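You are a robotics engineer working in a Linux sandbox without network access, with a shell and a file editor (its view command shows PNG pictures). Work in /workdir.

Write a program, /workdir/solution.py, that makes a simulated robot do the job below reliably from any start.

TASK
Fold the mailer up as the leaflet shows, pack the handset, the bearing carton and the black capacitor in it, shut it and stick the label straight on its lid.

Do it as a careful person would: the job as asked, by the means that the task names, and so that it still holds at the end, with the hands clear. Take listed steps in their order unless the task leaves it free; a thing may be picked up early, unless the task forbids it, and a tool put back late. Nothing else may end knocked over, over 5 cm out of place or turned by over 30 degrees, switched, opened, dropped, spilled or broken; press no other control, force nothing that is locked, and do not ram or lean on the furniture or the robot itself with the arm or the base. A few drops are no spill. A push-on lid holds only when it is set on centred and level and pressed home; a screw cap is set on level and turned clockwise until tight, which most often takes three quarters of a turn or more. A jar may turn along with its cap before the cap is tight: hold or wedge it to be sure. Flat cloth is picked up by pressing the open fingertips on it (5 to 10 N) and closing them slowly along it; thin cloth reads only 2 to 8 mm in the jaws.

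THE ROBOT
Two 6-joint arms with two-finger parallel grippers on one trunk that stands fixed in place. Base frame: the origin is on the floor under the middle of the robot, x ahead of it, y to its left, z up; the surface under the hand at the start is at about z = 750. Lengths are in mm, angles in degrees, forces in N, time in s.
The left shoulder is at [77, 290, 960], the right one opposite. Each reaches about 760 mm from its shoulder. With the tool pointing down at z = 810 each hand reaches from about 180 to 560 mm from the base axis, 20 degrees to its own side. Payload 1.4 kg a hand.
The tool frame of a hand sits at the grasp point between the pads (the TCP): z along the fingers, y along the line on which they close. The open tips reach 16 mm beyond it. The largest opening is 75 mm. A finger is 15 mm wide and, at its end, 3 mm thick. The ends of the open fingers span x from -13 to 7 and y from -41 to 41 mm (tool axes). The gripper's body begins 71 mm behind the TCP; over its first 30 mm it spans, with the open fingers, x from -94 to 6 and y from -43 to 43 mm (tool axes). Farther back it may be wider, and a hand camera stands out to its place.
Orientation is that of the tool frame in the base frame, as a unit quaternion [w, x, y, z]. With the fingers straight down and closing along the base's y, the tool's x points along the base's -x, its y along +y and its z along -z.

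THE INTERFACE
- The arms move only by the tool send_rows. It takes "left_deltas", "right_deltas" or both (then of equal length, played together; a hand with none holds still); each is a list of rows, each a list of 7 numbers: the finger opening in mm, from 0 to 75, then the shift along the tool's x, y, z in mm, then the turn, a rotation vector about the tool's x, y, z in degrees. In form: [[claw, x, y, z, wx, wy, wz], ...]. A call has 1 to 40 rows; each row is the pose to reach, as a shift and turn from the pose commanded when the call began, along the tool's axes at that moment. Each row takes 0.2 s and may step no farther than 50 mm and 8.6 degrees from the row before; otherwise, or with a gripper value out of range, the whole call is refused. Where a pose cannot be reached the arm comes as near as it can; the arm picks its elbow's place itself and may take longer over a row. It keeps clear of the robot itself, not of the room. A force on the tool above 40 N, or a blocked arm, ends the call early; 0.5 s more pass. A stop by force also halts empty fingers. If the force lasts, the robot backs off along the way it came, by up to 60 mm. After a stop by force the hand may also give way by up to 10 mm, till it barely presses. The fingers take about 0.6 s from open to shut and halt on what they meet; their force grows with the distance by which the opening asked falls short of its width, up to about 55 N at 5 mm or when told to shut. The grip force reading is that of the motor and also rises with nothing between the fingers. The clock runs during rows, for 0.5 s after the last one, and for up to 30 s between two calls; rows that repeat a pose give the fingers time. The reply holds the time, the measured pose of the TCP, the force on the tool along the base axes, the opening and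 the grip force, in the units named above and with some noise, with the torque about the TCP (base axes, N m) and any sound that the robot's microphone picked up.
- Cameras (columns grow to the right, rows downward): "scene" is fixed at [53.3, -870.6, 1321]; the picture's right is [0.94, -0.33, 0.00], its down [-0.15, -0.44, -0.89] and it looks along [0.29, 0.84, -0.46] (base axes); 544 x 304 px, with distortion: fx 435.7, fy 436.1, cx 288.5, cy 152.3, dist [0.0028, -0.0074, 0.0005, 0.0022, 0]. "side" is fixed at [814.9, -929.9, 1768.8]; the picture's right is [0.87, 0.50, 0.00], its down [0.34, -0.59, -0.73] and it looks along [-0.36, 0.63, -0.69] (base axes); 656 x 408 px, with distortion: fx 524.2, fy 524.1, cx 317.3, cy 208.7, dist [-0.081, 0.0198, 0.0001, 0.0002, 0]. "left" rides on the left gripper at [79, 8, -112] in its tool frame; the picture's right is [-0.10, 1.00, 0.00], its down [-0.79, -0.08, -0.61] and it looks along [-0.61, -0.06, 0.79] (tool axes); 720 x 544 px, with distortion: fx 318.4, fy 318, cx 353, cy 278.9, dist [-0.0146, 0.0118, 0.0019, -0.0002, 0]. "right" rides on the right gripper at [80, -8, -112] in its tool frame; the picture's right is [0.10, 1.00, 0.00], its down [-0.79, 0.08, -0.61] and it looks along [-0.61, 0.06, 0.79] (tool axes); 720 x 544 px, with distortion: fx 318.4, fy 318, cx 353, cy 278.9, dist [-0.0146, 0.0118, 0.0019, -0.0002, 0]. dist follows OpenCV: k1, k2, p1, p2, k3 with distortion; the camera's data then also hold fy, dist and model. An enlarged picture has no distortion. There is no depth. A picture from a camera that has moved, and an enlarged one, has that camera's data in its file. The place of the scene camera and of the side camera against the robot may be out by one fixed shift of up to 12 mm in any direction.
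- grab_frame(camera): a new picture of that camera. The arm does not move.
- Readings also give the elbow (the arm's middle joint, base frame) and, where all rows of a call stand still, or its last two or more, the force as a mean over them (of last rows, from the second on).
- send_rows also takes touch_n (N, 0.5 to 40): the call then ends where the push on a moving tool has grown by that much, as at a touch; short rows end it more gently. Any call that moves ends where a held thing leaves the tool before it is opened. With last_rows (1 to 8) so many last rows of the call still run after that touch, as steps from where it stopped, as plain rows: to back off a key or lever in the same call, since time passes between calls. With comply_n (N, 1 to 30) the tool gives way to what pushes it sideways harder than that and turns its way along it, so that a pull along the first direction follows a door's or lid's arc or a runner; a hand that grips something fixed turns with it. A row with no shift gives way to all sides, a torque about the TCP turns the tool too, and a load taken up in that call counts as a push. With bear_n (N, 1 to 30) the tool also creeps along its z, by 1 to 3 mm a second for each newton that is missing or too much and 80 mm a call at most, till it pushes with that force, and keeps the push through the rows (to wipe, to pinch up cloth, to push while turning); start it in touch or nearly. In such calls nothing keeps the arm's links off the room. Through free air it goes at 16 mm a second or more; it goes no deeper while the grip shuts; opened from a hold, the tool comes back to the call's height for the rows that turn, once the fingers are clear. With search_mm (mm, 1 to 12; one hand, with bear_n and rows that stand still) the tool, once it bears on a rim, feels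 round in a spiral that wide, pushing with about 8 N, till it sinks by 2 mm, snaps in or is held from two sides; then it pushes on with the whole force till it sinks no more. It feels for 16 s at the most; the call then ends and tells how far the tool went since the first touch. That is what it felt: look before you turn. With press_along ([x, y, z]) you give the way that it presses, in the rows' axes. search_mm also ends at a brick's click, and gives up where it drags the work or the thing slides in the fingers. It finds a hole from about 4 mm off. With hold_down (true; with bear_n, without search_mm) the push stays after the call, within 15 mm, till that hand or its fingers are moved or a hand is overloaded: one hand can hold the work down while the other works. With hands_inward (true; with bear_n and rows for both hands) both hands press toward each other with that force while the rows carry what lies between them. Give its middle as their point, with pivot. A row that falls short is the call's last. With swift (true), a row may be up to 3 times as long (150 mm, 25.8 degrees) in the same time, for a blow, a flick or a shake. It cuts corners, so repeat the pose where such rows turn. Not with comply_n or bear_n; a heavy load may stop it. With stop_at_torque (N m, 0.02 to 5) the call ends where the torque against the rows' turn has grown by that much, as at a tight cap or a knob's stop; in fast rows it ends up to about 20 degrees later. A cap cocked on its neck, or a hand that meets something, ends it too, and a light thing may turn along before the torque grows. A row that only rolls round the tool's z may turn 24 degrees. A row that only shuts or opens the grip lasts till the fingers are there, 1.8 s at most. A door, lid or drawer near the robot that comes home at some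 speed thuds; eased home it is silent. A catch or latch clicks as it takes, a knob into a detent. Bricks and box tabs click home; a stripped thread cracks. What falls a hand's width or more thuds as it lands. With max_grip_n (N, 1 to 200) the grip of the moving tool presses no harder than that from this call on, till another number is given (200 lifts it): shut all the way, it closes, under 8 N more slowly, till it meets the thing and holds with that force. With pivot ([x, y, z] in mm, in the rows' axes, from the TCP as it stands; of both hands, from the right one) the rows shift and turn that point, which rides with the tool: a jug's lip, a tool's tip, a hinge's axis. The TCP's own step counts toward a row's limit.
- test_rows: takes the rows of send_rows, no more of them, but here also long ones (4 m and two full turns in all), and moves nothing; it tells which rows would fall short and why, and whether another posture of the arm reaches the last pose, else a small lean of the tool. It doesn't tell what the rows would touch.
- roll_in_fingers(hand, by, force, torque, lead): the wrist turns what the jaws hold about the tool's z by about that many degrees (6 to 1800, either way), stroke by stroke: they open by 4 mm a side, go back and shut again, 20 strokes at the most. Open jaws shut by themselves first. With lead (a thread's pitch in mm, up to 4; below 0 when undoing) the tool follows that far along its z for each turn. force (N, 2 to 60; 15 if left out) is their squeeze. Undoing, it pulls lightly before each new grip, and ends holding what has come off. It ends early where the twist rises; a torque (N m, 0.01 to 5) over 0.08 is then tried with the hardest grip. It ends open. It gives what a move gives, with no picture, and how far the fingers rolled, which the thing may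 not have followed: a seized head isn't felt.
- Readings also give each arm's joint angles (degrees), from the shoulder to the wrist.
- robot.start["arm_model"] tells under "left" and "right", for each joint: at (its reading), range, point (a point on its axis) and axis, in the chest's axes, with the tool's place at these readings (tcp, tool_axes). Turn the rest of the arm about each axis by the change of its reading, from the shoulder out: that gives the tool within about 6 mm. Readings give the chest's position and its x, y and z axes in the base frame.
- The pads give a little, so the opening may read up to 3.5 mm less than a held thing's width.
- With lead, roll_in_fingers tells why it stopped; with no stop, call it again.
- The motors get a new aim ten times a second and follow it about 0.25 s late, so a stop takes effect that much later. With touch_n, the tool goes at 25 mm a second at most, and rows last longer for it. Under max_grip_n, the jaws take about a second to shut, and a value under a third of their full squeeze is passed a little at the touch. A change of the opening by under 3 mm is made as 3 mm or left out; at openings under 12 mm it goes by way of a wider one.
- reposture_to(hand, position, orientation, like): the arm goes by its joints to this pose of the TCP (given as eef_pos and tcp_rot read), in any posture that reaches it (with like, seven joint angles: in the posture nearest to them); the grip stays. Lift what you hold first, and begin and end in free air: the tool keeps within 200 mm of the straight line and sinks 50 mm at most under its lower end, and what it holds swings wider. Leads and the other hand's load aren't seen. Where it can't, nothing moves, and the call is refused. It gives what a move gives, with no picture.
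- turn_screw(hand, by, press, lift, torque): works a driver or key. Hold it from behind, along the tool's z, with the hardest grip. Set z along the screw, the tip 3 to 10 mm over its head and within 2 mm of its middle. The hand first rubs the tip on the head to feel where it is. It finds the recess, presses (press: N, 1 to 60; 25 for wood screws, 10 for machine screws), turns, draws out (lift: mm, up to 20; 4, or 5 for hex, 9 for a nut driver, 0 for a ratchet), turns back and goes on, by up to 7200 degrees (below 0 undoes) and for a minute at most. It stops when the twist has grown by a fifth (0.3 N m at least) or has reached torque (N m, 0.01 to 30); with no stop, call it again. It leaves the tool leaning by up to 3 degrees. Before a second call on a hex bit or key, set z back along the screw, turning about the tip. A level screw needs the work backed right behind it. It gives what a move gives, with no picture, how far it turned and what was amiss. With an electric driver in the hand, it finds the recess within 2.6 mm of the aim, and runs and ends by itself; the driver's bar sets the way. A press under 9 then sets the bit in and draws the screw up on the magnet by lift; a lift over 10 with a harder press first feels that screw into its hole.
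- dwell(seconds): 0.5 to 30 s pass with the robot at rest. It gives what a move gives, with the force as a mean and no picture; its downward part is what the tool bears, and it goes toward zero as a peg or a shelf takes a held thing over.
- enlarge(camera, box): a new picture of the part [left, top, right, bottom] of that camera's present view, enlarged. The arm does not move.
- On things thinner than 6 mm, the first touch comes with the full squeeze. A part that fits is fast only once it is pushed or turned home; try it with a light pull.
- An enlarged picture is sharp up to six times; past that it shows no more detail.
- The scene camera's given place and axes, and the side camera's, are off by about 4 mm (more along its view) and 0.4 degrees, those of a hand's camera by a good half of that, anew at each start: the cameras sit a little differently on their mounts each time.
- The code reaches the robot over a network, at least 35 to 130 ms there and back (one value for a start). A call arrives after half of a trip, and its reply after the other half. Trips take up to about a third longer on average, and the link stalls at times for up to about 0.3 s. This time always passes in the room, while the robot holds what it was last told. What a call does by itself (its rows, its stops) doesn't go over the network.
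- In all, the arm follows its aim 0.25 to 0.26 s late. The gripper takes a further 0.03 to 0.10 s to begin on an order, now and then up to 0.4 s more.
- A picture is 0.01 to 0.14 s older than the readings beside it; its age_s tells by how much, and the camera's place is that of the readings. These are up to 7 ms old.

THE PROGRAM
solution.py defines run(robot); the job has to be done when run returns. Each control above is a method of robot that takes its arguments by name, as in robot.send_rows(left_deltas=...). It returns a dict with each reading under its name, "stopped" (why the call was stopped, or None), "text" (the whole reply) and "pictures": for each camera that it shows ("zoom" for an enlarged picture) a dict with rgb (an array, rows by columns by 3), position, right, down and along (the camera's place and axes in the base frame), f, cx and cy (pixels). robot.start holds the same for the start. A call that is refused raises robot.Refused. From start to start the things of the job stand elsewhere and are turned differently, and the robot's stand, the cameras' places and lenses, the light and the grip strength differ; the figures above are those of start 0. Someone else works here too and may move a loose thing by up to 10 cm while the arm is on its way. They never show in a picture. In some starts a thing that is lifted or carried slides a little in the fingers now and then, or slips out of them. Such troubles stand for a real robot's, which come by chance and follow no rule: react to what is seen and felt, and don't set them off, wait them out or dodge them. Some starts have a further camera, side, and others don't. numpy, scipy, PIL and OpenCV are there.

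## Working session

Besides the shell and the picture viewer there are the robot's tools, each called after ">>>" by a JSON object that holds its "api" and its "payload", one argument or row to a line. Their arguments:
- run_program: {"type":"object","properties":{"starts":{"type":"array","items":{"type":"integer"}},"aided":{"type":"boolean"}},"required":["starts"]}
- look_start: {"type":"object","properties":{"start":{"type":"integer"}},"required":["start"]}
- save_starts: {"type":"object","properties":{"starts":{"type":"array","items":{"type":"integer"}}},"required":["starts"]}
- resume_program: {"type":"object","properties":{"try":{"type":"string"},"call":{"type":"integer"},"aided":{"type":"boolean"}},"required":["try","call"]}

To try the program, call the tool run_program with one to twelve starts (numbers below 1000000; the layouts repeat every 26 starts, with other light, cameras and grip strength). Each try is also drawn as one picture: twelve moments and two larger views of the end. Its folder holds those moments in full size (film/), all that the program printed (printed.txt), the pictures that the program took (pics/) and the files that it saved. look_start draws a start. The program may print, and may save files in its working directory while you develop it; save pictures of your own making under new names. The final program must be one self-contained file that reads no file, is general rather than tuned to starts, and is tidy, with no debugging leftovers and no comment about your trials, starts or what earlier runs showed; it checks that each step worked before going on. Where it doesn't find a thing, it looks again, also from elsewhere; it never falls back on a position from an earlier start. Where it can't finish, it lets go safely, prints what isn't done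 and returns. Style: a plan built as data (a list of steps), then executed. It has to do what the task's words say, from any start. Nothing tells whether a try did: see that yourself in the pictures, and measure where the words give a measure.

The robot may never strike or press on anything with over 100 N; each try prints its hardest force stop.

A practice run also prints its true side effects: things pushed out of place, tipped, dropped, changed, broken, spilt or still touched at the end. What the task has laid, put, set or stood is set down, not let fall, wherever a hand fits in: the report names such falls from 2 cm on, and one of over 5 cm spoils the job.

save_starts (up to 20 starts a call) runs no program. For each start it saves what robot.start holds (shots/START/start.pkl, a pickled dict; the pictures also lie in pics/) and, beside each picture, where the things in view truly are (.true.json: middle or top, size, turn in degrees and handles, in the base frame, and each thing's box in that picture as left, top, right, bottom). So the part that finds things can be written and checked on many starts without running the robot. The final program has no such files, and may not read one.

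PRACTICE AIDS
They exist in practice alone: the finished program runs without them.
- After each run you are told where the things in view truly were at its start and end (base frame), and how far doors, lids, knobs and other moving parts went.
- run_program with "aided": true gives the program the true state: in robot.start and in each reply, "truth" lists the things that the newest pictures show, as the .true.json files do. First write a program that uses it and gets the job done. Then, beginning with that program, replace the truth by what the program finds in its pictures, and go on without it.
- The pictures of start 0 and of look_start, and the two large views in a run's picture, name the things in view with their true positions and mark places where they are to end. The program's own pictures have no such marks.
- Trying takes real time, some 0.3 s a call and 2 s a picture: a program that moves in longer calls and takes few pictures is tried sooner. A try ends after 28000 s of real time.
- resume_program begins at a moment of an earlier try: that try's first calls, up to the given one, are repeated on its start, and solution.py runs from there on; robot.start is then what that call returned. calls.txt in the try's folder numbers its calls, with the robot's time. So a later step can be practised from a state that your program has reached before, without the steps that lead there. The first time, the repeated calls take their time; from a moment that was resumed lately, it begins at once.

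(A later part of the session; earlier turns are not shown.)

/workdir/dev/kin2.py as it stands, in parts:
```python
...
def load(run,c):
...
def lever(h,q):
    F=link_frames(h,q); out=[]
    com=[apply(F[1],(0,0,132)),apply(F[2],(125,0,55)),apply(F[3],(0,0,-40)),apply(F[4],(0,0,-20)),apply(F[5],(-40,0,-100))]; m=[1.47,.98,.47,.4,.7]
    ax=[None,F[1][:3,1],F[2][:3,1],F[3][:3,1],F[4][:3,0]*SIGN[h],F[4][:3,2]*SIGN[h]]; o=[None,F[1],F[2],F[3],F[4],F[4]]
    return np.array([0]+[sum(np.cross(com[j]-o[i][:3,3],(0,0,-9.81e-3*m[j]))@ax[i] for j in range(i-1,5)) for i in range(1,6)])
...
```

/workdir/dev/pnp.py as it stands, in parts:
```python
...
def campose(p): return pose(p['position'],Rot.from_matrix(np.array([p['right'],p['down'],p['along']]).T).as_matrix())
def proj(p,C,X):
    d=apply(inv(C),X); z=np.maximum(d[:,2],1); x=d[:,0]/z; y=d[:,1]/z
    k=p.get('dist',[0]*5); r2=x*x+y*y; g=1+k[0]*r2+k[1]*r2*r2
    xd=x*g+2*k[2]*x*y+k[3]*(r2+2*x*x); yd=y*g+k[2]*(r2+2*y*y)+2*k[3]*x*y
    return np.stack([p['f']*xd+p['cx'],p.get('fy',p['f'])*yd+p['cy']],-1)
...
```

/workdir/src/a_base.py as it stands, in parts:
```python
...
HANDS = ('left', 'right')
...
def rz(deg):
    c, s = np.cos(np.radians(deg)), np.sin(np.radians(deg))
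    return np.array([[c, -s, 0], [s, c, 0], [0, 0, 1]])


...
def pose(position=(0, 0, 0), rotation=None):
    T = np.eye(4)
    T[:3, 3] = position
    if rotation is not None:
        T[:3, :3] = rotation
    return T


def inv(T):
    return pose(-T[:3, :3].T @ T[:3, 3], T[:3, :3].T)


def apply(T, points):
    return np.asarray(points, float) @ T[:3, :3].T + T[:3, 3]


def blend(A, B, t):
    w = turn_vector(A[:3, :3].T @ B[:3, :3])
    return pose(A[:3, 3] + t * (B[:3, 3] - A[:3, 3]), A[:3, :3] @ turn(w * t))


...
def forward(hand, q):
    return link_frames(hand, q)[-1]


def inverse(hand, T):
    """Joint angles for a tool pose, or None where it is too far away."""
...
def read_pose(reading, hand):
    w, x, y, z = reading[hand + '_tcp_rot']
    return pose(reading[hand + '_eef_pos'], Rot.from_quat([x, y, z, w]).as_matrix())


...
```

```bash
cd /workdir && cat dev/pnp.py dev/kin2.py dev/kin3.py dev/mont.py dev/summ.py exp/e2.py; python3 dev/summ.py
```

```text
import pickle,sys
exec(open('src/a_base.py').read()); exec(open('src/b_model.py').read())
from scipy.optimize import least_squares
from scipy.ndimage import map_coordinates
np.set_printoptions(precision=2,suppress=True,linewidth=200)
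def samples(step=6):
    P=[];N=[]
    for n,(par,pt,ax,o) in PANELS.items():
        for a,b in zip(o,np.roll(o,-1,0)):
            L=np.linalg.norm(b-a); k=int(L/step)
            if k<1: continue
            t=(b-a)/L; nr=np.array([-t[1],t[0]])
            if inside(o,((a+b)/2+nr*.3)[None])[0]: nr=-nr
            for f in (np.arange(k)+.5)/k: P.append(a+f*(b-a)); N.append(nr)
    P=np.array(P);N=np.array(N); ok=np.ones(len(P),bool)
    for n,(par,pt,ax,o) in PANELS.items():
        for d in (1,3,5): ok&=~inside(o,P+N*d)
    return P[ok],N[ok]
SP,SN=samples()
def campose(p): return pose(p['position'],Rot.from_matrix(np.array([p['right'],p['down'],p['along']]).T).as_matrix())
def proj(p,C,X):
    d=apply(inv(C),X); z=np.maximum(d[:,2],1); x=d[:,0]/z; y=d[:,1]/z
    k=p.get('dist',[0]*5); r2=x*x+y*y; g=1+k[0]*r2+k[1]*r2*r2
    xd=x*g+2*k[2]*x*y+k[3]*(r2+2*x*x); yd=y*g+k[2]*(r2+2*y*y)+2*k[3]*x*y
    return np.stack([p['f']*xd+p['cx'],p.get('fy',p['f'])*yd+p['cy']],-1)
def fit(p,M,out=None):
    im=cv2.GaussianBlur(p['rgb'].astype(np.float32),(0,0),0.8); F=im[...,0]-0.8*im[...,1]
    green=(im[...,1]-im[...,0])/(im.sum(2)+20)
    C=campose(p); X=apply(M,np.c_[SP,SP[:,0]*0+.8]); Xn=apply(M,np.c_[SP+SN,SP[:,0]*0+.8])
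    for R in (30,20,12,8,5,4):
        uv=proj(p,C,X); t=proj(p,C,apply(M,np.c_[SP+SN[:,::-1]*[1,-1],SP[:,0]*0+.8]))-uv; n=t[:,::-1]*[1,-1]; n/=np.linalg.norm(n,axis=1)[:,None]+1e-9
        n*=np.sign(((proj(p,C,Xn)-uv)*n).sum(1))[:,None]
        s=np.arange(-R,R+.1,.5); Q=uv[:,None]+s[None,:,None]*n[:,None]
        v=map_coordinates(F,[Q[...,1],Q[...,0]],order=1,cval=np.nan); g=v[:,:-2]-v[:,2:]
        g=np.nan_to_num(g,nan=-9); j=g.argmax(1); i=np.arange(len(j)); jj=np.clip(j,1,g.shape[1]-2)
        off=s[jj+1]+.25*(g[i,jj-1]-g[i,jj+1])/np.minimum(g[i,jj-1]-2*g[i,jj]+g[i,jj+1],-1e-3)
        E=uv+off[:,None]*n; o=E+4*n
        ok=(g.max(1)>6)&(map_coordinates(green,[o[:,1],o[:,0]],order=1)>0.03)&(j==jj)&(apply(inv(C),X)[:,2]>30)
        f=lambda d:((proj(p,C@pose(d[:3],turn(d[3:])),X[ok])-E[ok])*n[ok]).sum(1)
        r=least_squares(f,np.zeros(6),loss='cauchy',f_scale=R/6); C=C@pose(r.x[:3],turn(r.x[3:]))
    if out:
        v=p['rgb'][:,:,::-1].copy()
        for u,k in zip(proj(p,C,X),ok):
            if abs(u).max()<2000: cv2.circle(v,tuple(int(round(a)) for a in u),1,(0,0,255) if k else (255,0,0),-1)
        cv2.imwrite(out,v)
    return C,ok.sum(),np.median(abs(r.fun))
if __name__=='__main__':
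  M=pose((337,-90,762.8))
  for n in ['v%d'%i for i in range(10)]+['f3','f0']:
    p=pickle.load(open('runs/006_start0/%s.pkl'%n,'rb')); h=p['cam']
    C,k,res=fit(p,M,'runs/006_start0/%s_fit.png'%n); T=read_pose(p['reading'],h); Tt=C@inv(campose(p))@T
    q=read_joints(p['reading'],h)
    print(n,k,'%.2f'%res,'dp',Tt[:3,3]-T[:3,3],'dw',turn_vector(Tt[:3,:3]@T[:3,:3].T),'q',q,'dq',inverse(h,Tt)-q)
exec(open('dev/pnp.py').read().split("if __name__")[0])
import os
def load(run,c):
    f='runs/%s/cal.pkl'%run
    if os.path.exists(f): return pickle.load(open(f,'rb'))
    M=pose((*c,762.8)); D={}
    log=pickle.load(open('runs/%s/log.pkl'%run,'rb'))
    for h in HANDS:
        D[h]=[]
        for i in range(26):
            p=pickle.load(open('runs/%s/%s%02d.pkl'%(run,h,i),'rb'))
            C,k,res=fit(p,M); T=read_pose(p['reading'],h)
            if k>70 and res<.35: D[h].append((read_joints(p['reading'],h),inv(T)@campose(p),C,T,i))
    pickle.dump(D,open(f,'wb')); return D
def lever(h,q):
    F=link_frames(h,q); out=[]
    com=[apply(F[1],(0,0,132)),apply(F[2],(125,0,55)),apply(F[3],(0,0,-40)),apply(F[4],(0,0,-20)),apply(F[5],(-40,0,-100))]; m=[1.47,.98,.47,.4,.7]
    ax=[None,F[1][:3,1],F[2][:3,1],F[3][:3,1],F[4][:3,0]*SIGN[h],F[4][:3,2]*SIGN[h]]; o=[None,F[1],F[2],F[3],F[4],F[4]]
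    return np.array([0]+[sum(np.cross(com[j]-o[i][:3,3],(0,0,-9.81e-3*m[j]))@ax[i] for j in range(i-1,5)) for i in range(1,6)])
if __name__=='__main__':
 for run,c in (('007_start0',(337,-90)),('007_start4',(437,10))):
  DD=load(run,c)
  for h in HANDS:
    D=DD[h]; K=D[0][1]; print(run,h,len(D),'K',np.mean([d[1][:3,3] for d in D],0),np.std([d[1][:3,3] for d in D],0),'fk-read',np.mean([forward(h,d[0])[:3,3]-d[3][:3,3] for d in D],0),np.std([forward(h,d[0])[:3,3]-d[3][:3,3] for d in D],0))
    L=[lever(h,d[0]) for d in D]
    for use in ((0,0,0),(1,0,0),(1,1,0),(1,1,1)):
        def res(x,show=False):
            r=[]
            for (q,_,C,T,i),l in zip(D,L):
                Cm=pose(use[0]*x[12:15])@forward(h,q+x[:6]+use[1]*x[15:21]*l+use[2]*x[21:27]*np.tanh(l/.1))@K@pose(x[6:9],turn(x[9:12]))
                r.append(np.r_[Cm[:3,3]-C[:3,3],turn_vector(Cm[:3,:3]@C[:3,:3].T)*4])
            if show: return np.array(r)
            return np.r_[np.ravel(r),x[:6]/10,x[6:9]/5,x[9:12]/.6,x[12:15]/30,x[15:]/2]
        s=least_squares(res,np.zeros(27),loss='soft_l1'); print(use,s.x[:15+6*use[1]+6*use[2]],'rms',res(s.x,1).std(0))
exec(open("dev/kin2.py").read().rsplit("if __name__",1)[0])
for run,c in (('007_start0',(337,-90)),('007_start4',(437,10))):
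  DD=load(run,c)
  for h in HANDS:
    D=DD[h]; K=pose(np.mean([d[1][:3,3] for d in D],0),Rot.from_matrix([d[1][:3,:3] for d in D]).mean().as_matrix()); print(run,h)
    Q=np.array([d[0] for d in D]); S=np.sign(np.diff(Q,axis=0,prepend=Q[:1]))
    L=[lever(h,d[0]) for d in D]; C0=np.array([0,.04,.12,.4,.3,.2])
    for name in ('base','readpose','tilt','backlash','scale','links','all'):
        def res(x,show=False):
            r=[]
            for (q,Kp,C,T,i),l,sg in zip(D,L,S):
                if name!='base': q=inverse(h,T)
                e=x[15:]
                dq=x[:6]+C0*l
                if name in('backlash','all'): dq=dq+e[:6]*sg
                if name in('scale','all'): dq=dq+e[6:12]*(q-Q.mean(0))/50
                B=pose(x[12:15],turn([e[12],e[13],0]) if name in('tilt','all') else None)
                F=link_frames(h,q+dq); Tm=F[-1].copy()
                if name in('links','all'): Tm[:3,3]+=F[1][:3,:3]@e[14:17]*3+F[2][:3,:3]@e[17:20]*3+F[3][:3,:3]@e[20:23]*3
                Cm=B@Tm@K@pose(x[6:9],turn(x[9:12]))
                r.append(np.r_[Cm[:3,3]-C[:3,3],turn_vector(Cm[:3,:3]@C[:3,:3].T)*4])
            if show: return np.array(r)
            return np.r_[np.ravel(r),x[:6]/10,x[6:9]/5,x[9:12]/.6,x[12:15]/30,x[15:]/1]
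        s=least_squares(res,np.zeros(38),loss='soft_l1'); e=s.x[15:]; print(' ',name,'rms',res(s.x,1).std(0),e[abs(e)>1e-4] if name!='all' else '', s.x[6:9])
import sys, cv2, numpy as np, glob
# usage: mont.py run cols width name...
d=sorted(glob.glob('/workdir/runs/%s_*'%sys.argv[1]))[0]; cols=int(sys.argv[2]); W=int(sys.argv[3])
ims=[]
for n in sys.argv[4:]:
    for f in sorted(glob.glob(d+'/'+n+'.png')):
        im=cv2.imread(f); im=cv2.resize(im,(W,int(im.shape[0]*W/im.shape[1])),interpolation=cv2.INTER_AREA)
        cv2.putText(im,f.split('/')[-1][:-4],(4,16),0,0.55,(0,0,255),2); ims.append(im)
rows=[]
for i in range(0,len(ims),cols):
    r=ims[i:i+cols]; H=max(a.shape[0] for a in r)
    r=[np.pad(a,((0,H-a.shape[0]),(0,0),(0,0))) for a in r]+[np.zeros((H,W,3),np.uint8)]*(cols-len(r))
    rows.append(np.hstack(r))
cv2.imwrite('/workdir/dev/m.png',np.vstack(rows))
import pickle, json, glob
for s in range(26):
    st=pickle.load(open(f'shots/{s}/start.pkl','rb'))
    T={}
    for f in glob.glob(f'shots/{s}/pics/*.true.json'):
        for t in json.load(open(f))['things']: T[t['name']]=t
    def d(n):
        t=T.get(n)
        if not t: return '-'
        return '%s %s %d'%(','.join('%d'%v for v in t['centre']), 'x'.join('%d'%v for v in t['size']), t['yaw'])
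    others=[n for n in T if not n.startswith('mailer') and n!='label']
    print(s, 'side' if 'side' in st['pictures'] else '    ', 'chest',st['chest position'][2], 'M',d('mailer'),'| L',d('label'))
    print('     ', ' | '.join(n+' '+d(n) for n in others))
def run(robot):
    x=X(robot); rng=np.random.default_rng(1)
    M=[t for t in robot.start['truth'] if t['name']=='mailer'][0]['centre']; M=np.array(M)
    park={'left':pose((250,380,950),DOWN),'right':pose((250,-420,950),DOWN)}
    x.go(**park,quiet=True)
    for h in HANDS:
        k=0; s=SIGN[h]
        while k<26:
            R=rz(rng.uniform(-100,100)-s*30)@ry(rng.uniform(-35,30))@rx(rng.uniform(-50,50))@DOWN
            p=M+[rng.uniform(-60,160),rng.uniform(-130,130),rng.uniform(70,190)]
            T=pose(p,R)
            if min(joint_margin(h,blend(x.cmd[h],T,t)) for t in np.linspace(0,1,15))<3: continue
            pts=[(80,0,-112),(-94,50,-71),(-94,-50,-71),(0,40,16),(0,-40,16),(-44,0,-200)]
            P=np.vstack([apply(blend(x.cmd[h],T,t),pts) for t in np.linspace(0.2,1,8)])
            if P[:,2].min()<800 or P[:,0].min()<190 or P[:,0].max()>M[0]+300 or ((P[:,1]<M[1]-230)&(P[:,2]<880)).any(): continue
            c=apply(T,(80,0,-112)); d=R@[-.47,0,.88]
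            if d[2]>-.65: continue
            hit=c+d*(763-c[2])/d[2]-M
            if not(-70<hit[0]<200 and abs(hit[1])<100) or c[2]<930: continue
            x.go(**{h:T},quiet=True,deg=8,mm=40); x.pic(h,'%s%02d'%(h,k)); k+=1
        x.go(**{h:pose((300,s*200,930),DOWN)},quiet=True)
        x.go(**{h:park[h]},quiet=True)
    if M[0]<340:
        c=robot.start['pictures']['scene']; p=np.array((330,-400,960))
        x.go(right=pose(p,DOWN)); x.zoom('scene',p+(30,0,60),170,'g0'); x.zoom('scene',p+(10,0,20),80,'g0z')
        x.go(right=pose(p,rz(60)@DOWN)); x.zoom('scene',p+(0,0,60),170,'g1'); x.zoom('scene',p+(0,0,20),90,'g1z')
0 side chest 960.0 M 337,-90,763 171x112x2 -90 | L 377,-410,837 100x100x0 -90
      handset 257,289,770 36x88x17 30 | bearing carton 340,298,770 44x44x17 -171 | black capacitor 414,258,771 55x30x18 12
1 side chest 960.0 M 387,-48,763 171x112x2 -90 | L 427,-368,837 100x100x0 -90
      handset 478,202,770 36x88x17 -55 | bearing carton 275,178,770 44x44x17 119 | black capacitor 408,295,771 55x30x18 101 | label feeder 460,-368,799 120x118x75 -90 | new armature 519,-760,828 41x41x136 -90
2 side chest 960.0 M 437,60,763 171x112x2 -90 | L 477,-260,837 100x100x0 -90
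      handset 535,362,770 36x88x17 74 | bearing carton 411,329,770 44x44x17 -4 | black capacitor 346,245,771 55x30x18 -116
3 side chest 959.9 M 337,-40,763 171x112x2 -90 | L 377,-360,837 100x100x0 -90
      handset 355,317,770 36x88x17 -95 | bearing carton 239,178,770 44x44x17 86 | black capacitor 239,320,771 55x30x18 -56 | label feeder 410,-360,799 120x118x75 -90
4 side chest 960.0 M 437,10,763 171x112x2 -90 | L 477,-310,837 100x100x0 -90
      handset 420,396,770 36x88x17 -44 | bearing carton 320,214,770 44x44x17 106 | black capacitor 486,304,771 55x30x18 -36
5 side chest 960.1 M 387,-90,763 171x112x2 -90 | L 427,-410,837 100x100x0 -90
      handset 264,234,770 36x88x17 -167 | bearing carton 278,113,770 44x44x17 102 | black capacitor 389,250,771 55x30x18 103
6 side chest 959.9 M 387,60,763 171x112x2 -90 | L 427,-260,837 100x100x0 -90
      handset 479,408,770 36x88x17 -83 | bearing carton 259,366,770 44x44x17 -27 | black capacitor 326,442,771 55x30x18 18 | label feeder 460,-260,799 120x118x75 -90
7 side chest 959.8 M 324,-119,763 171x112x2 -74 | L 377,-410,837 100x100x0 -90
      handset 429,160,770 36x88x17 -55 | bearing carton 404,250,770 44x44x17 -71 | black capacitor 237,289,771 55x30x18 93
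8 side chest 960.0 M 437,-40,763 171x112x2 -90 | L 477,-360,837 100x100x0 -90
      handset 471,241,770 36x88x17 -63 | bearing carton 366,227,770 44x44x17 -124 | black capacitor 369,316,771 55x30x18 -37
9 side chest 960.1 M 487,10,763 171x112x2 -90 | L 527,-310,837 100x100x0 -90
      handset 569,306,770 36x88x17 -87 | bearing carton 369,386,770 44x44x17 125 | black capacitor 472,387,771 55x30x18 -39 | label feeder 560,-310,799 120x118x75 -90
10 side chest 960.0 M 465,-100,763 171x112x2 -54 | L 477,-410,837 100x100x0 -90
      handset 456,294,770 36x88x17 -12 | bearing carton 353,157,770 44x44x17 -61 | black capacitor 438,197,771 55x30x18 -100 | label feeder 510,-410,799 120x118x75 -90
11 side chest 960.1 M 337,60,763 171x112x2 -90 | L 377,-260,837 100x100x0 -90
      handset 429,310,770 36x88x17 -55 | bearing carton 250,394,770 44x44x17 -24 | black capacitor 382,426,771 55x30x18 103 | packing board 419,60,756 880x440x12 -90
12 side chest 960.0 M 468,-72,763 171x112x2 -161 | L 427,-460,837 100x100x0 -90
      handset 482,153,770 36x88x17 61 | bearing carton 261,174,770 44x44x17 91 | black capacitor 294,61,771 55x30x18 -172 | packing board 469,-140,756 880x440x12 -90
13 side chest 960.0 M 387,-40,763 171x112x2 -90 | L 427,-360,837 100x100x0 -90
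      handset 440,227,770 36x88x17 -10 | bearing carton 280,280,770 44x44x17 50 | black capacitor 284,148,771 55x30x18 138 | packing board 469,-40,756 880x440x12 -90
14 side chest 960.1 M 437,10,763 171x112x2 -90 | L 477,-310,837 100x100x0 -90
      handset 478,259,770 36x88x17 -87 | bearing carton 455,382,770 44x44x17 52 | black capacitor 354,382,771 55x30x18 125 | label feeder 510,-310,799 120x118x75 -90 | new armature 569,-710,828 41x41x136 -90
15 side chest 959.8 M 387,-40,763 171x112x2 -90 | L 427,-360,837 100x100x0 -90
      handset 304,232,770 36x88x17 106 | bearing carton 451,298,770 44x44x17 -87 | black capacitor 283,326,771 55x30x18 129
16 side chest 960.0 M 387,-40,763 171x112x2 -90 | L 427,-360,837 100x100x0 -90
      handset 330,334,770 36x88x17 -56 | bearing carton 475,218,770 44x44x17 87 | black capacitor 490,286,771 55x30x18 67 | packing board 469,-40,756 880x440x12 -90
17 side chest 960.0 M 387,10,763 171x112x2 -90 | L 427,-310,837 100x100x0 -90
      handset 431,287,770 36x88x17 3 | bearing carton 259,199,770 44x44x17 -111 | black capacitor 472,187,771 55x30x18 -180 | label feeder 460,-310,799 120x118x75 -90 | packing board 469,10,756 880x440x12 -90
18 side chest 960.1 M 387,10,763 171x112x2 -90 | L 427,-310,837 100x100x0 -90
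      handset 479,260,770 36x88x17 -55 | bearing carton 272,365,770 44x44x17 15 | black capacitor 281,225,771 55x30x18 5
19 side chest 960.0 M 437,-90,763 171x112x2 -90 | L 477,-410,837 100x100x0 -90
      handset 433,202,770 36x88x17 -135 | bearing carton 314,151,770 44x44x17 -101 | black capacitor 448,286,771 55x30x18 -33
20 side chest 960.0 M 396,-135,763 171x112x2 -63 | L 427,-460,837 100x100x0 -90
      handset 462,212,770 36x88x17 5 | bearing carton 319,127,770 44x44x17 109 | black capacitor 275,238,771 55x30x18 3 | packing board 469,-140,756 880x440x12 -90
21 side chest 960.2 M 387,10,763 171x112x2 -90 | L 427,-310,837 100x100x0 -90
      handset 487,332,770 36x88x17 -6 | bearing carton 299,359,770 44x44x17 -77 | black capacitor 472,244,771 55x30x18 176
22 side chest 960.3 M 487,10,763 171x112x2 -90 | L 527,-310,837 100x100x0 -90
      handset 495,398,770 36x88x17 19 | bearing carton 465,266,770 44x44x17 -137 | black capacitor 544,308,771 55x30x18 -45 | label feeder 560,-310,799 120x118x75 -90
23 side chest 960.0 M 460,-66,763 171x112x2 -25 | L 427,-310,837 100x100x0 -90
      handset 388,289,770 36x88x17 39 | bearing carton 275,390,770 44x44x17 -13 | black capacitor 477,346,771 55x30x18 121 | label feeder 460,-310,799 120x118x75 -90 | packing board 469,10,756 880x440x12 -90
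24 side chest 960.0 M 487,10,763 171x112x2 -90 | L 527,-310,837 100x100x0 -90
      handset 548,301,770 36x88x17 175 | bearing carton 364,267,770 44x44x17 134 | black capacitor 411,388,771 55x30x18 -117 | label feeder 560,-310,799 120x118x75 -90
25 side chest 960.0 M 437,10,763 171x112x2 -90 | L 477,-310,837 100x100x0 -90
      handset 527,304,770 36x88x17 -57 | bearing carton 377,380,770 44x44x17 77 | black capacitor 337,230,771 55x30x18 -14 | label feeder 510,-310,799 120x118x75 -90 | new armature 569,-710,828 41x41x136 -90
```

View /workdir/start0/pics/000_side.png

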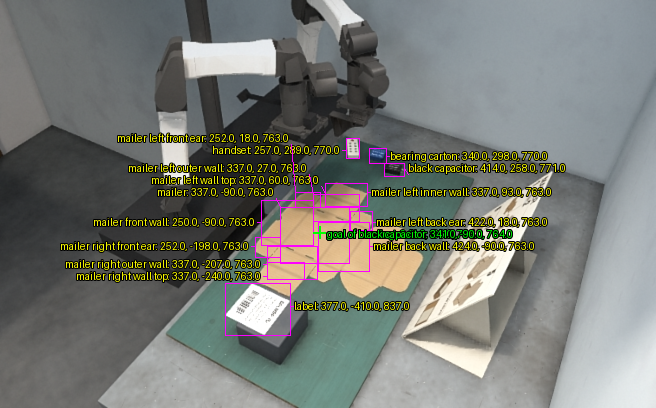

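View /workdir/start0/pics/000_left.png

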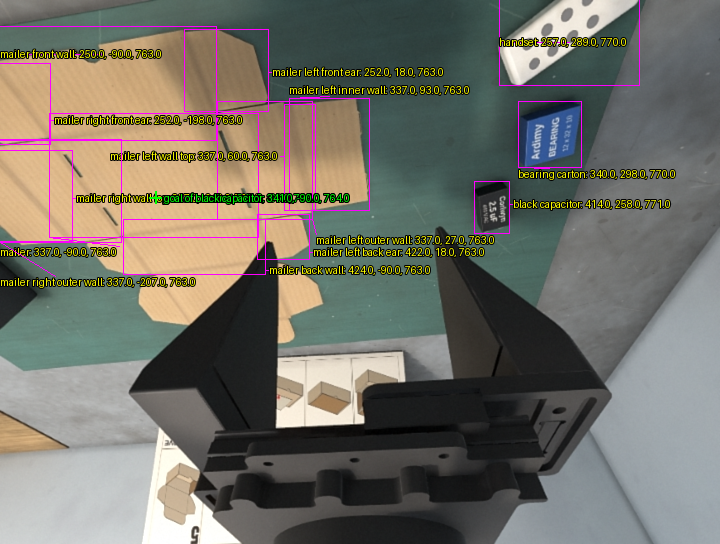

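```bash
cd /workdir && cat > dev/shots.py <<'E'
import pickle,sys,cv2,numpy as np
cam=sys.argv[1]; W=int(sys.argv[2]); ids=[int(a) for a in sys.argv[4:]] or range(26); cols=int(sys.argv[3]); ims=[]
for s in ids:
    st=pickle.load(open(f'shots/{s}/start.pkl','rb')); im=st['pictures'][cam]['rgb'][:,:,::-1]
    im=cv2.resize(im,(W,int(W*.62)),interpolation=cv2.INTER_AREA); cv2.putText(im,str(s),(3,14),0,.5,(0,0,255),2); ims.append(im)
ims+=[ims[0]*0]*(-len(ims)%cols)
cv2.imwrite('dev/m.png',np.vstack([np.hstack(ims[i:i+cols]) for i in range(0,len(ims),cols)]))
E
python3 dev/shots.py right 300 5; cp dev/m.png dev/n.png; python3 dev/shots.py scene 300 5; python3 -c "
import pickle
st=pickle.load(open('shots/3/start.pkl','rb'))
print(st.keys()); print({k:(v if k!='rgb' else v.shape) for k,v in st['pictures']['left'].items()})
for s in range(26):
    st=pickle.load(open(f'shots/{s}/start.pkl','rb')); print(s,st['left_eef_pos'],st['right_eef_pos'],st['pictures']['left']['rgb'].shape,round(st['pictures']['left']['f']),st['pictures']['scene']['position'])
"
```

```text
dict_keys(['stopped', 'text', 'clock', 'left_eef_pos', 'left_tcp_rot', 'left_ft_force', 'left_ft_torque', 'left_gripper_width', 'left_grip_force', 'left_joint angles', 'left_elbow', 'right_eef_pos', 'right_tcp_rot', 'right_ft_force', 'right_ft_torque', 'right_gripper_width', 'right_grip_force', 'right_joint angles', 'right_elbow', 'chest position', 'chest axes', 'pictures', 'arm_model'])
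{'position': array([ 262.7,  204.6, 1090.1]), 'right': array([ 0.1003,  0.9949, -0.0089]), 'down': array([ 0.7855, -0.0736,  0.6144]), 'along': array([ 0.6107, -0.0685, -0.7889]), 'f': 318.4, 'cx': 353.0, 'cy': 278.9, 'fy': 318.0, 'dist': array([-0.0146,  0.0118,  0.0019, -0.0002,  0.    ]), 'model': 'radial', 'age_s': 0.079, 'rgb': (544, 720, 3)}
0 [306.1, 126.6, 978.3] [251.5, -102.2, 1022.5] (544, 720, 3) 318 [  53.3 -870.6 1321. ]
1 [253.6, 475.4, 977.2] [270.1, -448.9, 1009.0] (544, 720, 3) 318 [  21.4 -803.6 1098.6]
2 [299.4, 258.8, 978.4] [270.2, -30.6, 978.7] (544, 720, 3) 318 [ 297.8 -736.  1211.2]
3 [341.9, 195.1, 978.8] [284.0, -430.3, 975.6] (544, 720, 3) 318 [ 658.4 -907.1 1151.3]
4 [317.6, 232.7, 978.5] [264.6, -69.0, 978.6] (544, 720, 3) 318 [  59.7 -751.3 1125.5]
5 [306.4, 128.8, 979.0] [290.6, -163.0, 978.8] (544, 720, 3) 318 [  53.3 -905.7 1257.6]
6 [299.9, 297.2, 1025.8] [309.5, -370.6, 972.8] (544, 720, 3) 318 [ 905.9 -710.7 1198.3]
7 [315.9, 112.4, 979.0] [342.4, -197.6, 979.2] (544, 720, 3) 318 [ -17.3 -867.5 1317.8]
8 [332.0, 214.2, 978.6] [308.8, -127.6, 1003.9] (544, 720, 3) 318 [  -35.8 -1203.4  1148.3]
9 [298.3, 256.7, 1006.7] [293.6, -411.8, 975.7] (544, 720, 3) 318 [  -46.9 -1126.1  1172.2]
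10 [296.0, 155.2, 1013.3] [259.7, -467.0, 977.3] (544, 720, 3) 318 [ 348.7 -918.5 1159.4]
11 [312.2, 303.8, 1021.9] [272.5, 0.2, 980.5] (544, 720, 3) 318 [ 311.3 -767.7 1153.8]
12 [306.5, 129.3, 979.0] [337.8, -204.9, 979.2] (544, 720, 3) 318 [ 170.8 -940.9 1194.6]
13 [248.7, 109.6, 1021.6] [318.1, -97.8, 979.2] (544, 720, 3) 318 [ 151.3 -837.  1174.3]
14 [220.5, 507.3, 977.0] [295.3, -411.6, 976.3] (544, 720, 3) 318 [ 957.9 -719.8 1128.8]
15 [290.3, 167.9, 1016.2] [314.5, -115.5, 979.2] (544, 720, 3) 318 [  36.7 -866.  1131.6]
16 [241.5, 486.4, 977.2] [313.1, -107.5, 978.7] (544, 720, 3) 318 [ 244.9 -790.2 1295.7]
17 [288.8, 164.1, 978.2] [282.5, -432.1, 975.6] (544, 720, 3) 318 [ 487.9 -859.2 1243.6]
18 [296.7, 258.0, 978.0] [265.1, -66.8, 978.6] (544, 720, 3) 318 [  39.9 -747.9 1173.9]
19 [312.1, 116.0, 979.4] [293.4, -157.7, 1014.3] (544, 720, 3) 318 [ 269.2 -922.9 1152.5]
20 [315.7, 105.8, 979.6] [303.2, -137.3, 1016.8] (544, 720, 3) 318 [  292.8 -1012.9  1244.7]
21 [300.0, 251.8, 977.7] [269.4, -32.9, 979.1] (544, 720, 3) 318 [ 219.4 -814.6 1120.6]
22 [226.0, 498.2, 978.1] [290.5, -420.8, 999.0] (544, 720, 3) 318 [-101.8 -673.6 1223.5]
23 [278.0, 186.3, 1019.4] [287.6, -425.3, 1001.4] (544, 720, 3) 318 [  673.  -1143.4  1449.5]
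24 [227.2, 504.3, 978.0] [289.8, -417.8, 975.5] (544, 720, 3) 318 [   39.3 -1180.5  1147.8]
25 [225.4, 503.1, 977.6] [291.1, -417.6, 975.6] (544, 720, 3) 318 [ 311.5 -879.  1109.4]
```

View /workdir/dev/m.png

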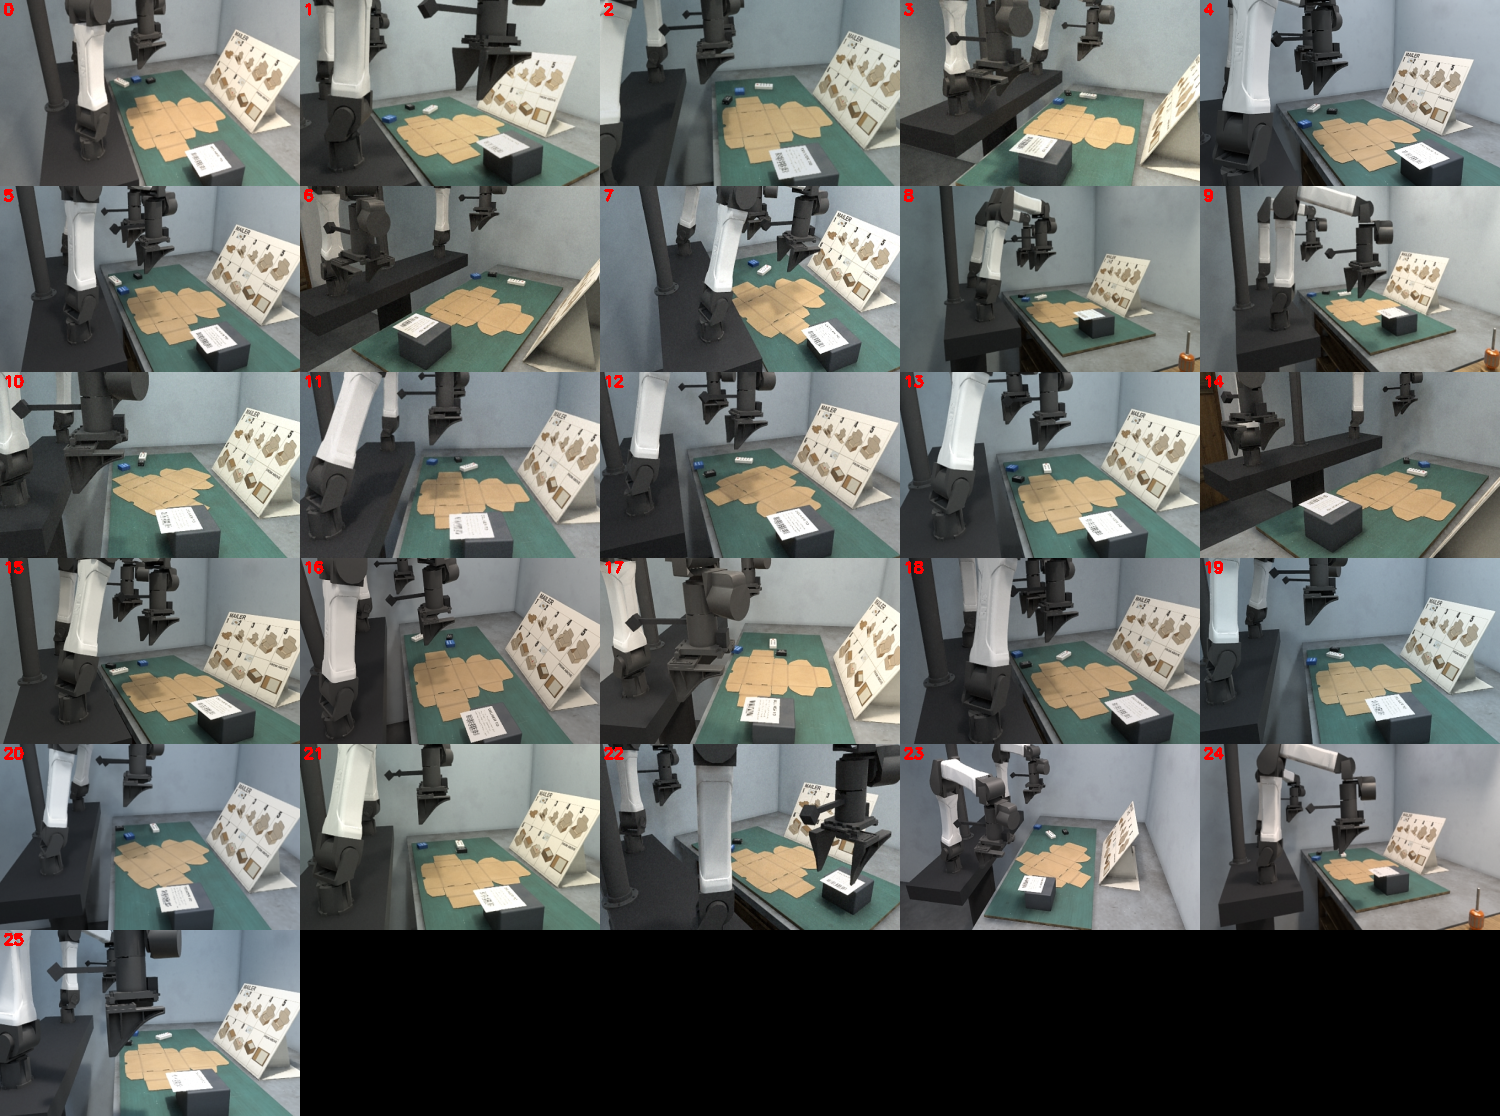

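View /workdir/dev/n.png

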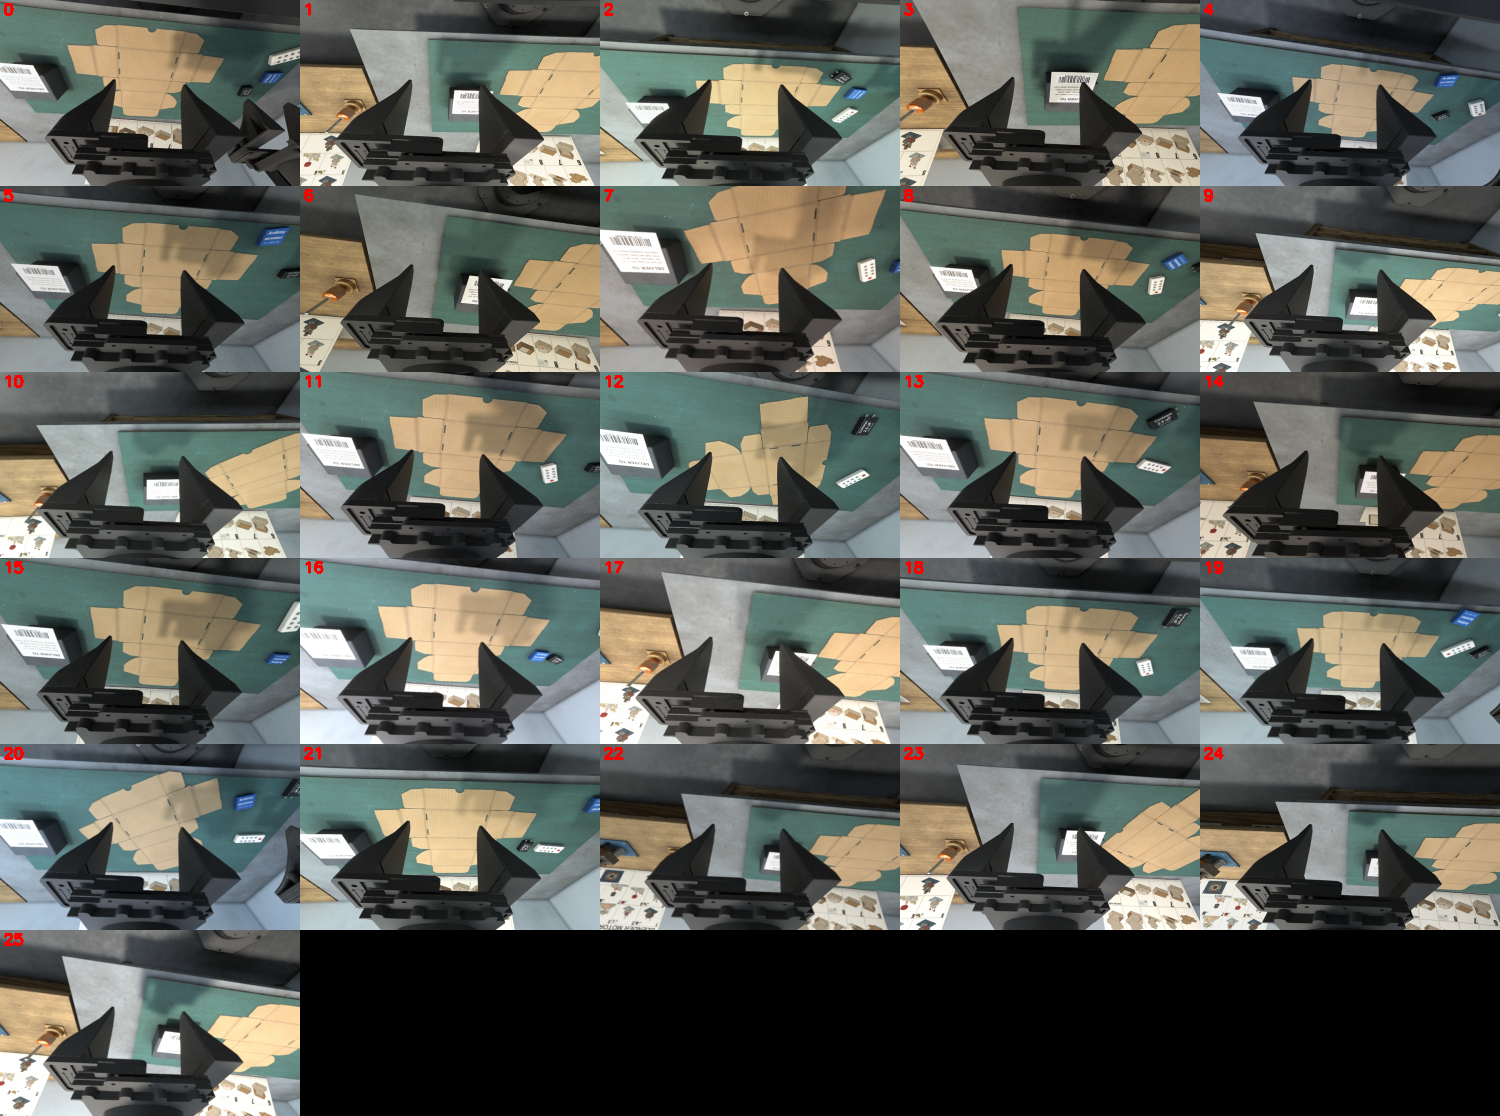

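```bash
cd /workdir && cat > dev/col.py <<'E'
import pickle,json,glob
exec(open('dev/pnp.py').read().split("if __name__")[0])
def things(s):
    T={}
    for f in glob.glob(f'shots/{s}/pics/*.true.json'):
        for t in json.load(open(f))['things']: T[t['name']]=t
    return T
if __name__=='__main__':
  rng=np.random.default_rng(0); out=[]
  for s in range(26):
    st=pickle.load(open(f'shots/{s}/start.pkl','rb')); T=things(s); M=pose(T['mailer']['centre'],rz(T['mailer']['yaw']+90)); L=np.array(T['label']['centre'])
    for c,p in st['pictures'].items():
        im=p['rgb'].astype(float); row=[]
        for X in (apply(M,np.c_[rng.uniform(-50,200,300),rng.uniform(-60,60,300),np.zeros(300)]), np.c_[L[0]+rng.uniform(-150,230,600),L[1]+rng.uniform(500,740,600),np.full(600,762)]):
            uv=proj(p,campose(p),X).round().astype(int); ok=(uv>0).all(1)&(uv[:,0]<im.shape[1])&(uv[:,1]<im.shape[0]); v=im[uv[ok,1],uv[ok,0]]+4
            v=v[v[:,1]>55]
            row+= list(np.median(np.c_[np.log(v[:,0]/v[:,1]),np.log(v[:,1]/v[:,2]),v[:,1]],0)) if len(v)>40 else [np.nan]*3
        out.append(row)
  out=np.array(out); print(np.nanpercentile(out,[0,5,25,50,75,95,100],axis=0)); print(np.nanpercentile(out[:,:3]-out[:,3:],[0,5,25,50,75,95,100],axis=0))
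E
python3 dev/col.py; cat runs/007_start0/calls.txt | head -5; python3 - <<'E'
import pickle,cv2,numpy as np
ims=[]
for r,n in (('007_start0','left03'),('007_start4','right05')):
    p=pickle.load(open(f'/workdir/runs/{r}/{n}.pkl','rb')); ims.append(cv2.resize(p['rgb'][200:420,180:540,::-1],None,fx=2.2,fy=2.2,interpolation=cv2.INTER_CUBIC))
cv2.imwrite('/workdir/dev/m.png',np.hstack(ims))
E
```

```text
[[  0.02   0.09  98.    -0.39  -0.04  89.  ]
 [  0.09   0.2  151.45  -0.35  -0.    94.47]
 [  0.13   0.26 171.    -0.32   0.05 100.75]
 [  0.16   0.28 183.    -0.29   0.07 108.5 ]
 [  0.18   0.3  197.    -0.27   0.1  119.25]
 [  0.21   0.34 230.5   -0.22   0.13 141.2 ]
 [  0.25   0.37 254.     0.     0.15 156.  ]]
[[  0.2   -0.04 -18.  ]
 [  0.32   0.19  50.88]
 [  0.44   0.2   68.  ]
 [  0.46   0.21  74.  ]
 [  0.47   0.21  81.25]
 [  0.48   0.23  95.53]
 [  0.49   0.26 102.  ]]
1 3.4 s send_rows
2 6.9 s send_rows
3 7.0 s grab_frame
4 11.4 s send_rows
5 11.5 s grab_frame
```

View /workdir/dev/m.png

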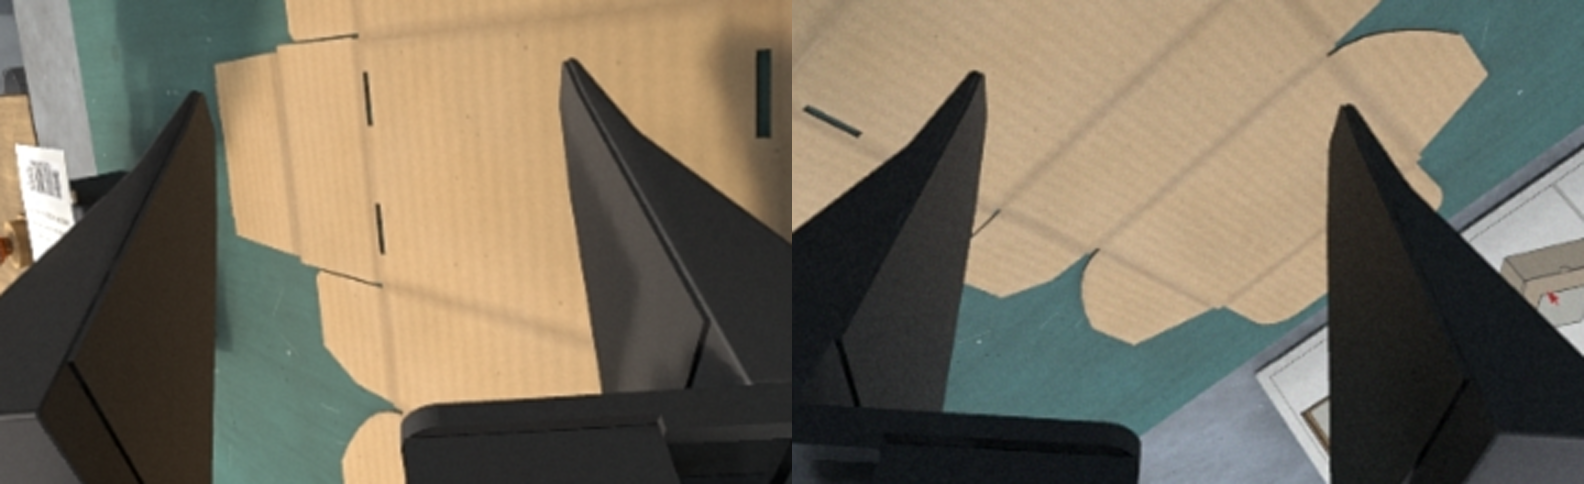

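```bash
cd /workdir && cat > dev/ff.py <<'E'
exec(open("dev/kin2.py").read().rsplit("if __name__",1)[0])
for run in ('007_start0','007_start4'):
    log=pickle.load(open('runs/%s/log.pkl'%run,'rb'))
    for h in HANDS:
        prev=None; A=[]
        for l in log:
            if l['kind']!='rows': continue
            c=l['state'][0][h]; qc=inverse(h,c); q=inverse(h,read_pose(l['r'],h))
            if prev is not None and np.abs(qc-prev[0]).max()>1:
                qm=inverse(h,blend(prev[1],c,.85)); A.append((qc,q,np.tanh((qc-qm)/.3),lever(h,q)))
            prev=(qc,c)
        qc,q,s,L=[np.array(a) for a in zip(*A)]; e=qc-q; pred=e*0; co=[]
        for j in range(6):
            X=np.c_[s[:,j],L[:,j],np.ones(len(s))]; w=np.linalg.solve(X.T@X+np.diag([.01,.5,.01]),X.T@e[:,j]); pred[:,j]=X@w; co.append(w)
        tip=lambda Q:np.array([forward(h,a)[:3,3] for a in Q])
        print(run,h,len(e),'raw',np.sqrt(((tip(qc)-tip(q))**2).mean(0)),'ff',np.sqrt(((tip(qc-pred)-tip(q))**2).mean(0)),'res',(e-pred).std(0)); print(np.array(co).T)
# finger tips
def tips(ims,p):
    g=np.percentile([cv2.GaussianBlur(i[...,1].astype(np.float32),(0,0),.6) for i in ims],80,axis=0); out=[]
    for u0,u1 in ((230,320),(400,490)):
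        w=g[190:300,u0:u1]; bg=np.median(w[:15]); d=np.clip((bg-w)/(bg-40),0,1); d[d<.25]=0
        v=np.argmax(d.sum(1)>2.5); s=d.sum(1); vv=v-(s[v]-2.5)/(s[v]-s[v-1])
        u=(d[v+1:v+4]*np.arange(u1-u0)).sum()/d[v+1:v+4].sum(); out.append((u+u0,vv+190))
    return np.array(out)
for run in ('007_start0','007_start4'):
    for h in HANDS:
        P=[pickle.load(open('runs/%s/%s%02d.pkl'%(run,h,i),'rb')) for i in range(26)]; p=P[0]
        K=inv(read_pose(p['reading'],h))@campose(p); w=np.median([a['reading'][h+'_gripper_width'] for a in P])
        for sub in (P[:8],P[8:16],P[16:]):
            uv=tips([a['rgb'] for a in sub],p); X=np.array([[5,-w/2-1.5,16],[5,w/2+1.5,16]])
            r=least_squares(lambda d:(proj(p,K@pose(d),X)-uv).ravel(),np.zeros(3)); print(run,h,w,uv.ravel(),r.x,r.fun)
E
python3 dev/ff.py; python3 dev/kin3.py | grep -E "start|tilt"
```

```text
007_start0 left 28 raw [1.46 1.25 3.89] ff [0.87 0.76 1.73] res [0.13 0.27 0.4  0.36 0.23 0.15]
[[ 0.16  0.79  0.61  0.35  0.41  0.29]
 [ 0.    0.03  0.31  0.08 -0.06 -0.01]
 [ 0.04 -0.41 -1.67  0.02  0.03  0.01]]
007_start0 right 30 raw [1.22 1.35 2.6 ] ff [1.01 0.75 1.25] res [0.11 0.31 0.37 0.27 0.18 0.19]
[[ 0.22  0.61  0.48  0.35  0.35  0.31]
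 [ 0.    0.02  0.17 -0.11 -0.27  0.01]
 [-0.   -0.23 -0.87 -0.03 -0.   -0.03]]
007_start4 left 28 raw [1.3  1.42 4.76] ff [0.76 1.08 1.19] res [0.12 0.22 0.33 0.31 0.15 0.2 ]
[[ 0.19  0.93  0.52  0.35  0.32  0.38]
 [ 0.   -0.02  0.    0.22 -0.24 -0.01]
 [ 0.02  0.23 -0.04 -0.12 -0.02 -0.07]]
007_start4 right 28 raw [1.37 1.73 4.27] ff [0.88 0.86 1.44] res [0.1  0.31 0.39 0.24 0.16 0.16]
[[ 0.22  0.71  0.48  0.3   0.29  0.32]
 [ 0.    0.01  0.25 -0.3  -0.08  0.02]
 [-0.03 -0.13 -1.32 -0.01 -0.08 -0.08]]
007_start0 left 75.1 [268.2  241.1  439.72 226.38] [-0.78  1.44  2.55] [-0.02 -0.23  0.02  0.22]
007_start0 left 75.1 [268.26 241.11 439.71 226.53] [-0.79  1.41  2.48] [-0.01 -0.16  0.01  0.15]
007_start0 left 75.1 [238.48 223.06 439.55 226.43] [ 5.19  1.96 23.03] [  0.91  10.39  -0.83 -10.01]
007_start0 right 75.1 [266.43 230.94 443.5  246.25] [-1.72 -1.53  6.94] [-0.01  0.15  0.01 -0.15]
007_start0 right 75.1 [272.97 231.4  443.61 246.26] [-3.25 -0.98  1.78] [-0.02  0.19  0.02 -0.19]
007_start0 right 75.1 [272.96 231.44 443.66 246.22] [-3.26 -0.99  1.82] [-0.01  0.15  0.01 -0.15]
007_start4 left 74.9 [270.26 242.43 436.53 227.44] [-1.04  1.19 -1.45] [-0.02 -0.26  0.02  0.26]
007_start4 left 74.9 [270.15 242.43 436.43 227.39] [-0.99  1.2  -1.45] [-0.03 -0.29  0.02  0.28]
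007_start4 left 74.9 [270.17 242.5  436.4  227.38] [-0.99  1.19 -1.48] [-0.03 -0.33  0.03  0.32]
007_start4 right 74.9 [262.65 231.87 432.51 247.09] [ 2.18 -1.17  1.5 ] [-0.03  0.4   0.04 -0.41]
007_start4 right 74.9 [262.55 232.02 432.6  247.04] [ 2.18 -1.21  1.64] [-0.02  0.29  0.03 -0.3 ]
007_start4 right 74.9 [262.76 231.91 450.02 247.04] [-1.77 -2.86 15.13] [ 0.03 -0.4  -0.04  0.41]
007_start0 left
  tilt rms [0.78 1.05 0.43 0.46 0.35 0.62] [ 0.38 -0.97] [-0.63  1.5   0.95]
007_start0 right
  tilt rms [0.67 0.83 0.46 0.59 0.51 0.65] [-0.23 -0.15] [-2.83 -0.91  0.4 ]
007_start4 left
  tilt rms [0.66 0.8  0.5  0.43 0.46 0.53] [ 0.9  -0.51] [ 0.1   1.36 -3.64]
007_start4 right
  tilt rms [0.69 1.1  0.47 0.45 0.45 0.6 ] [-0.59 -0.3 ] [ 1.69 -1.76  0.12]
```

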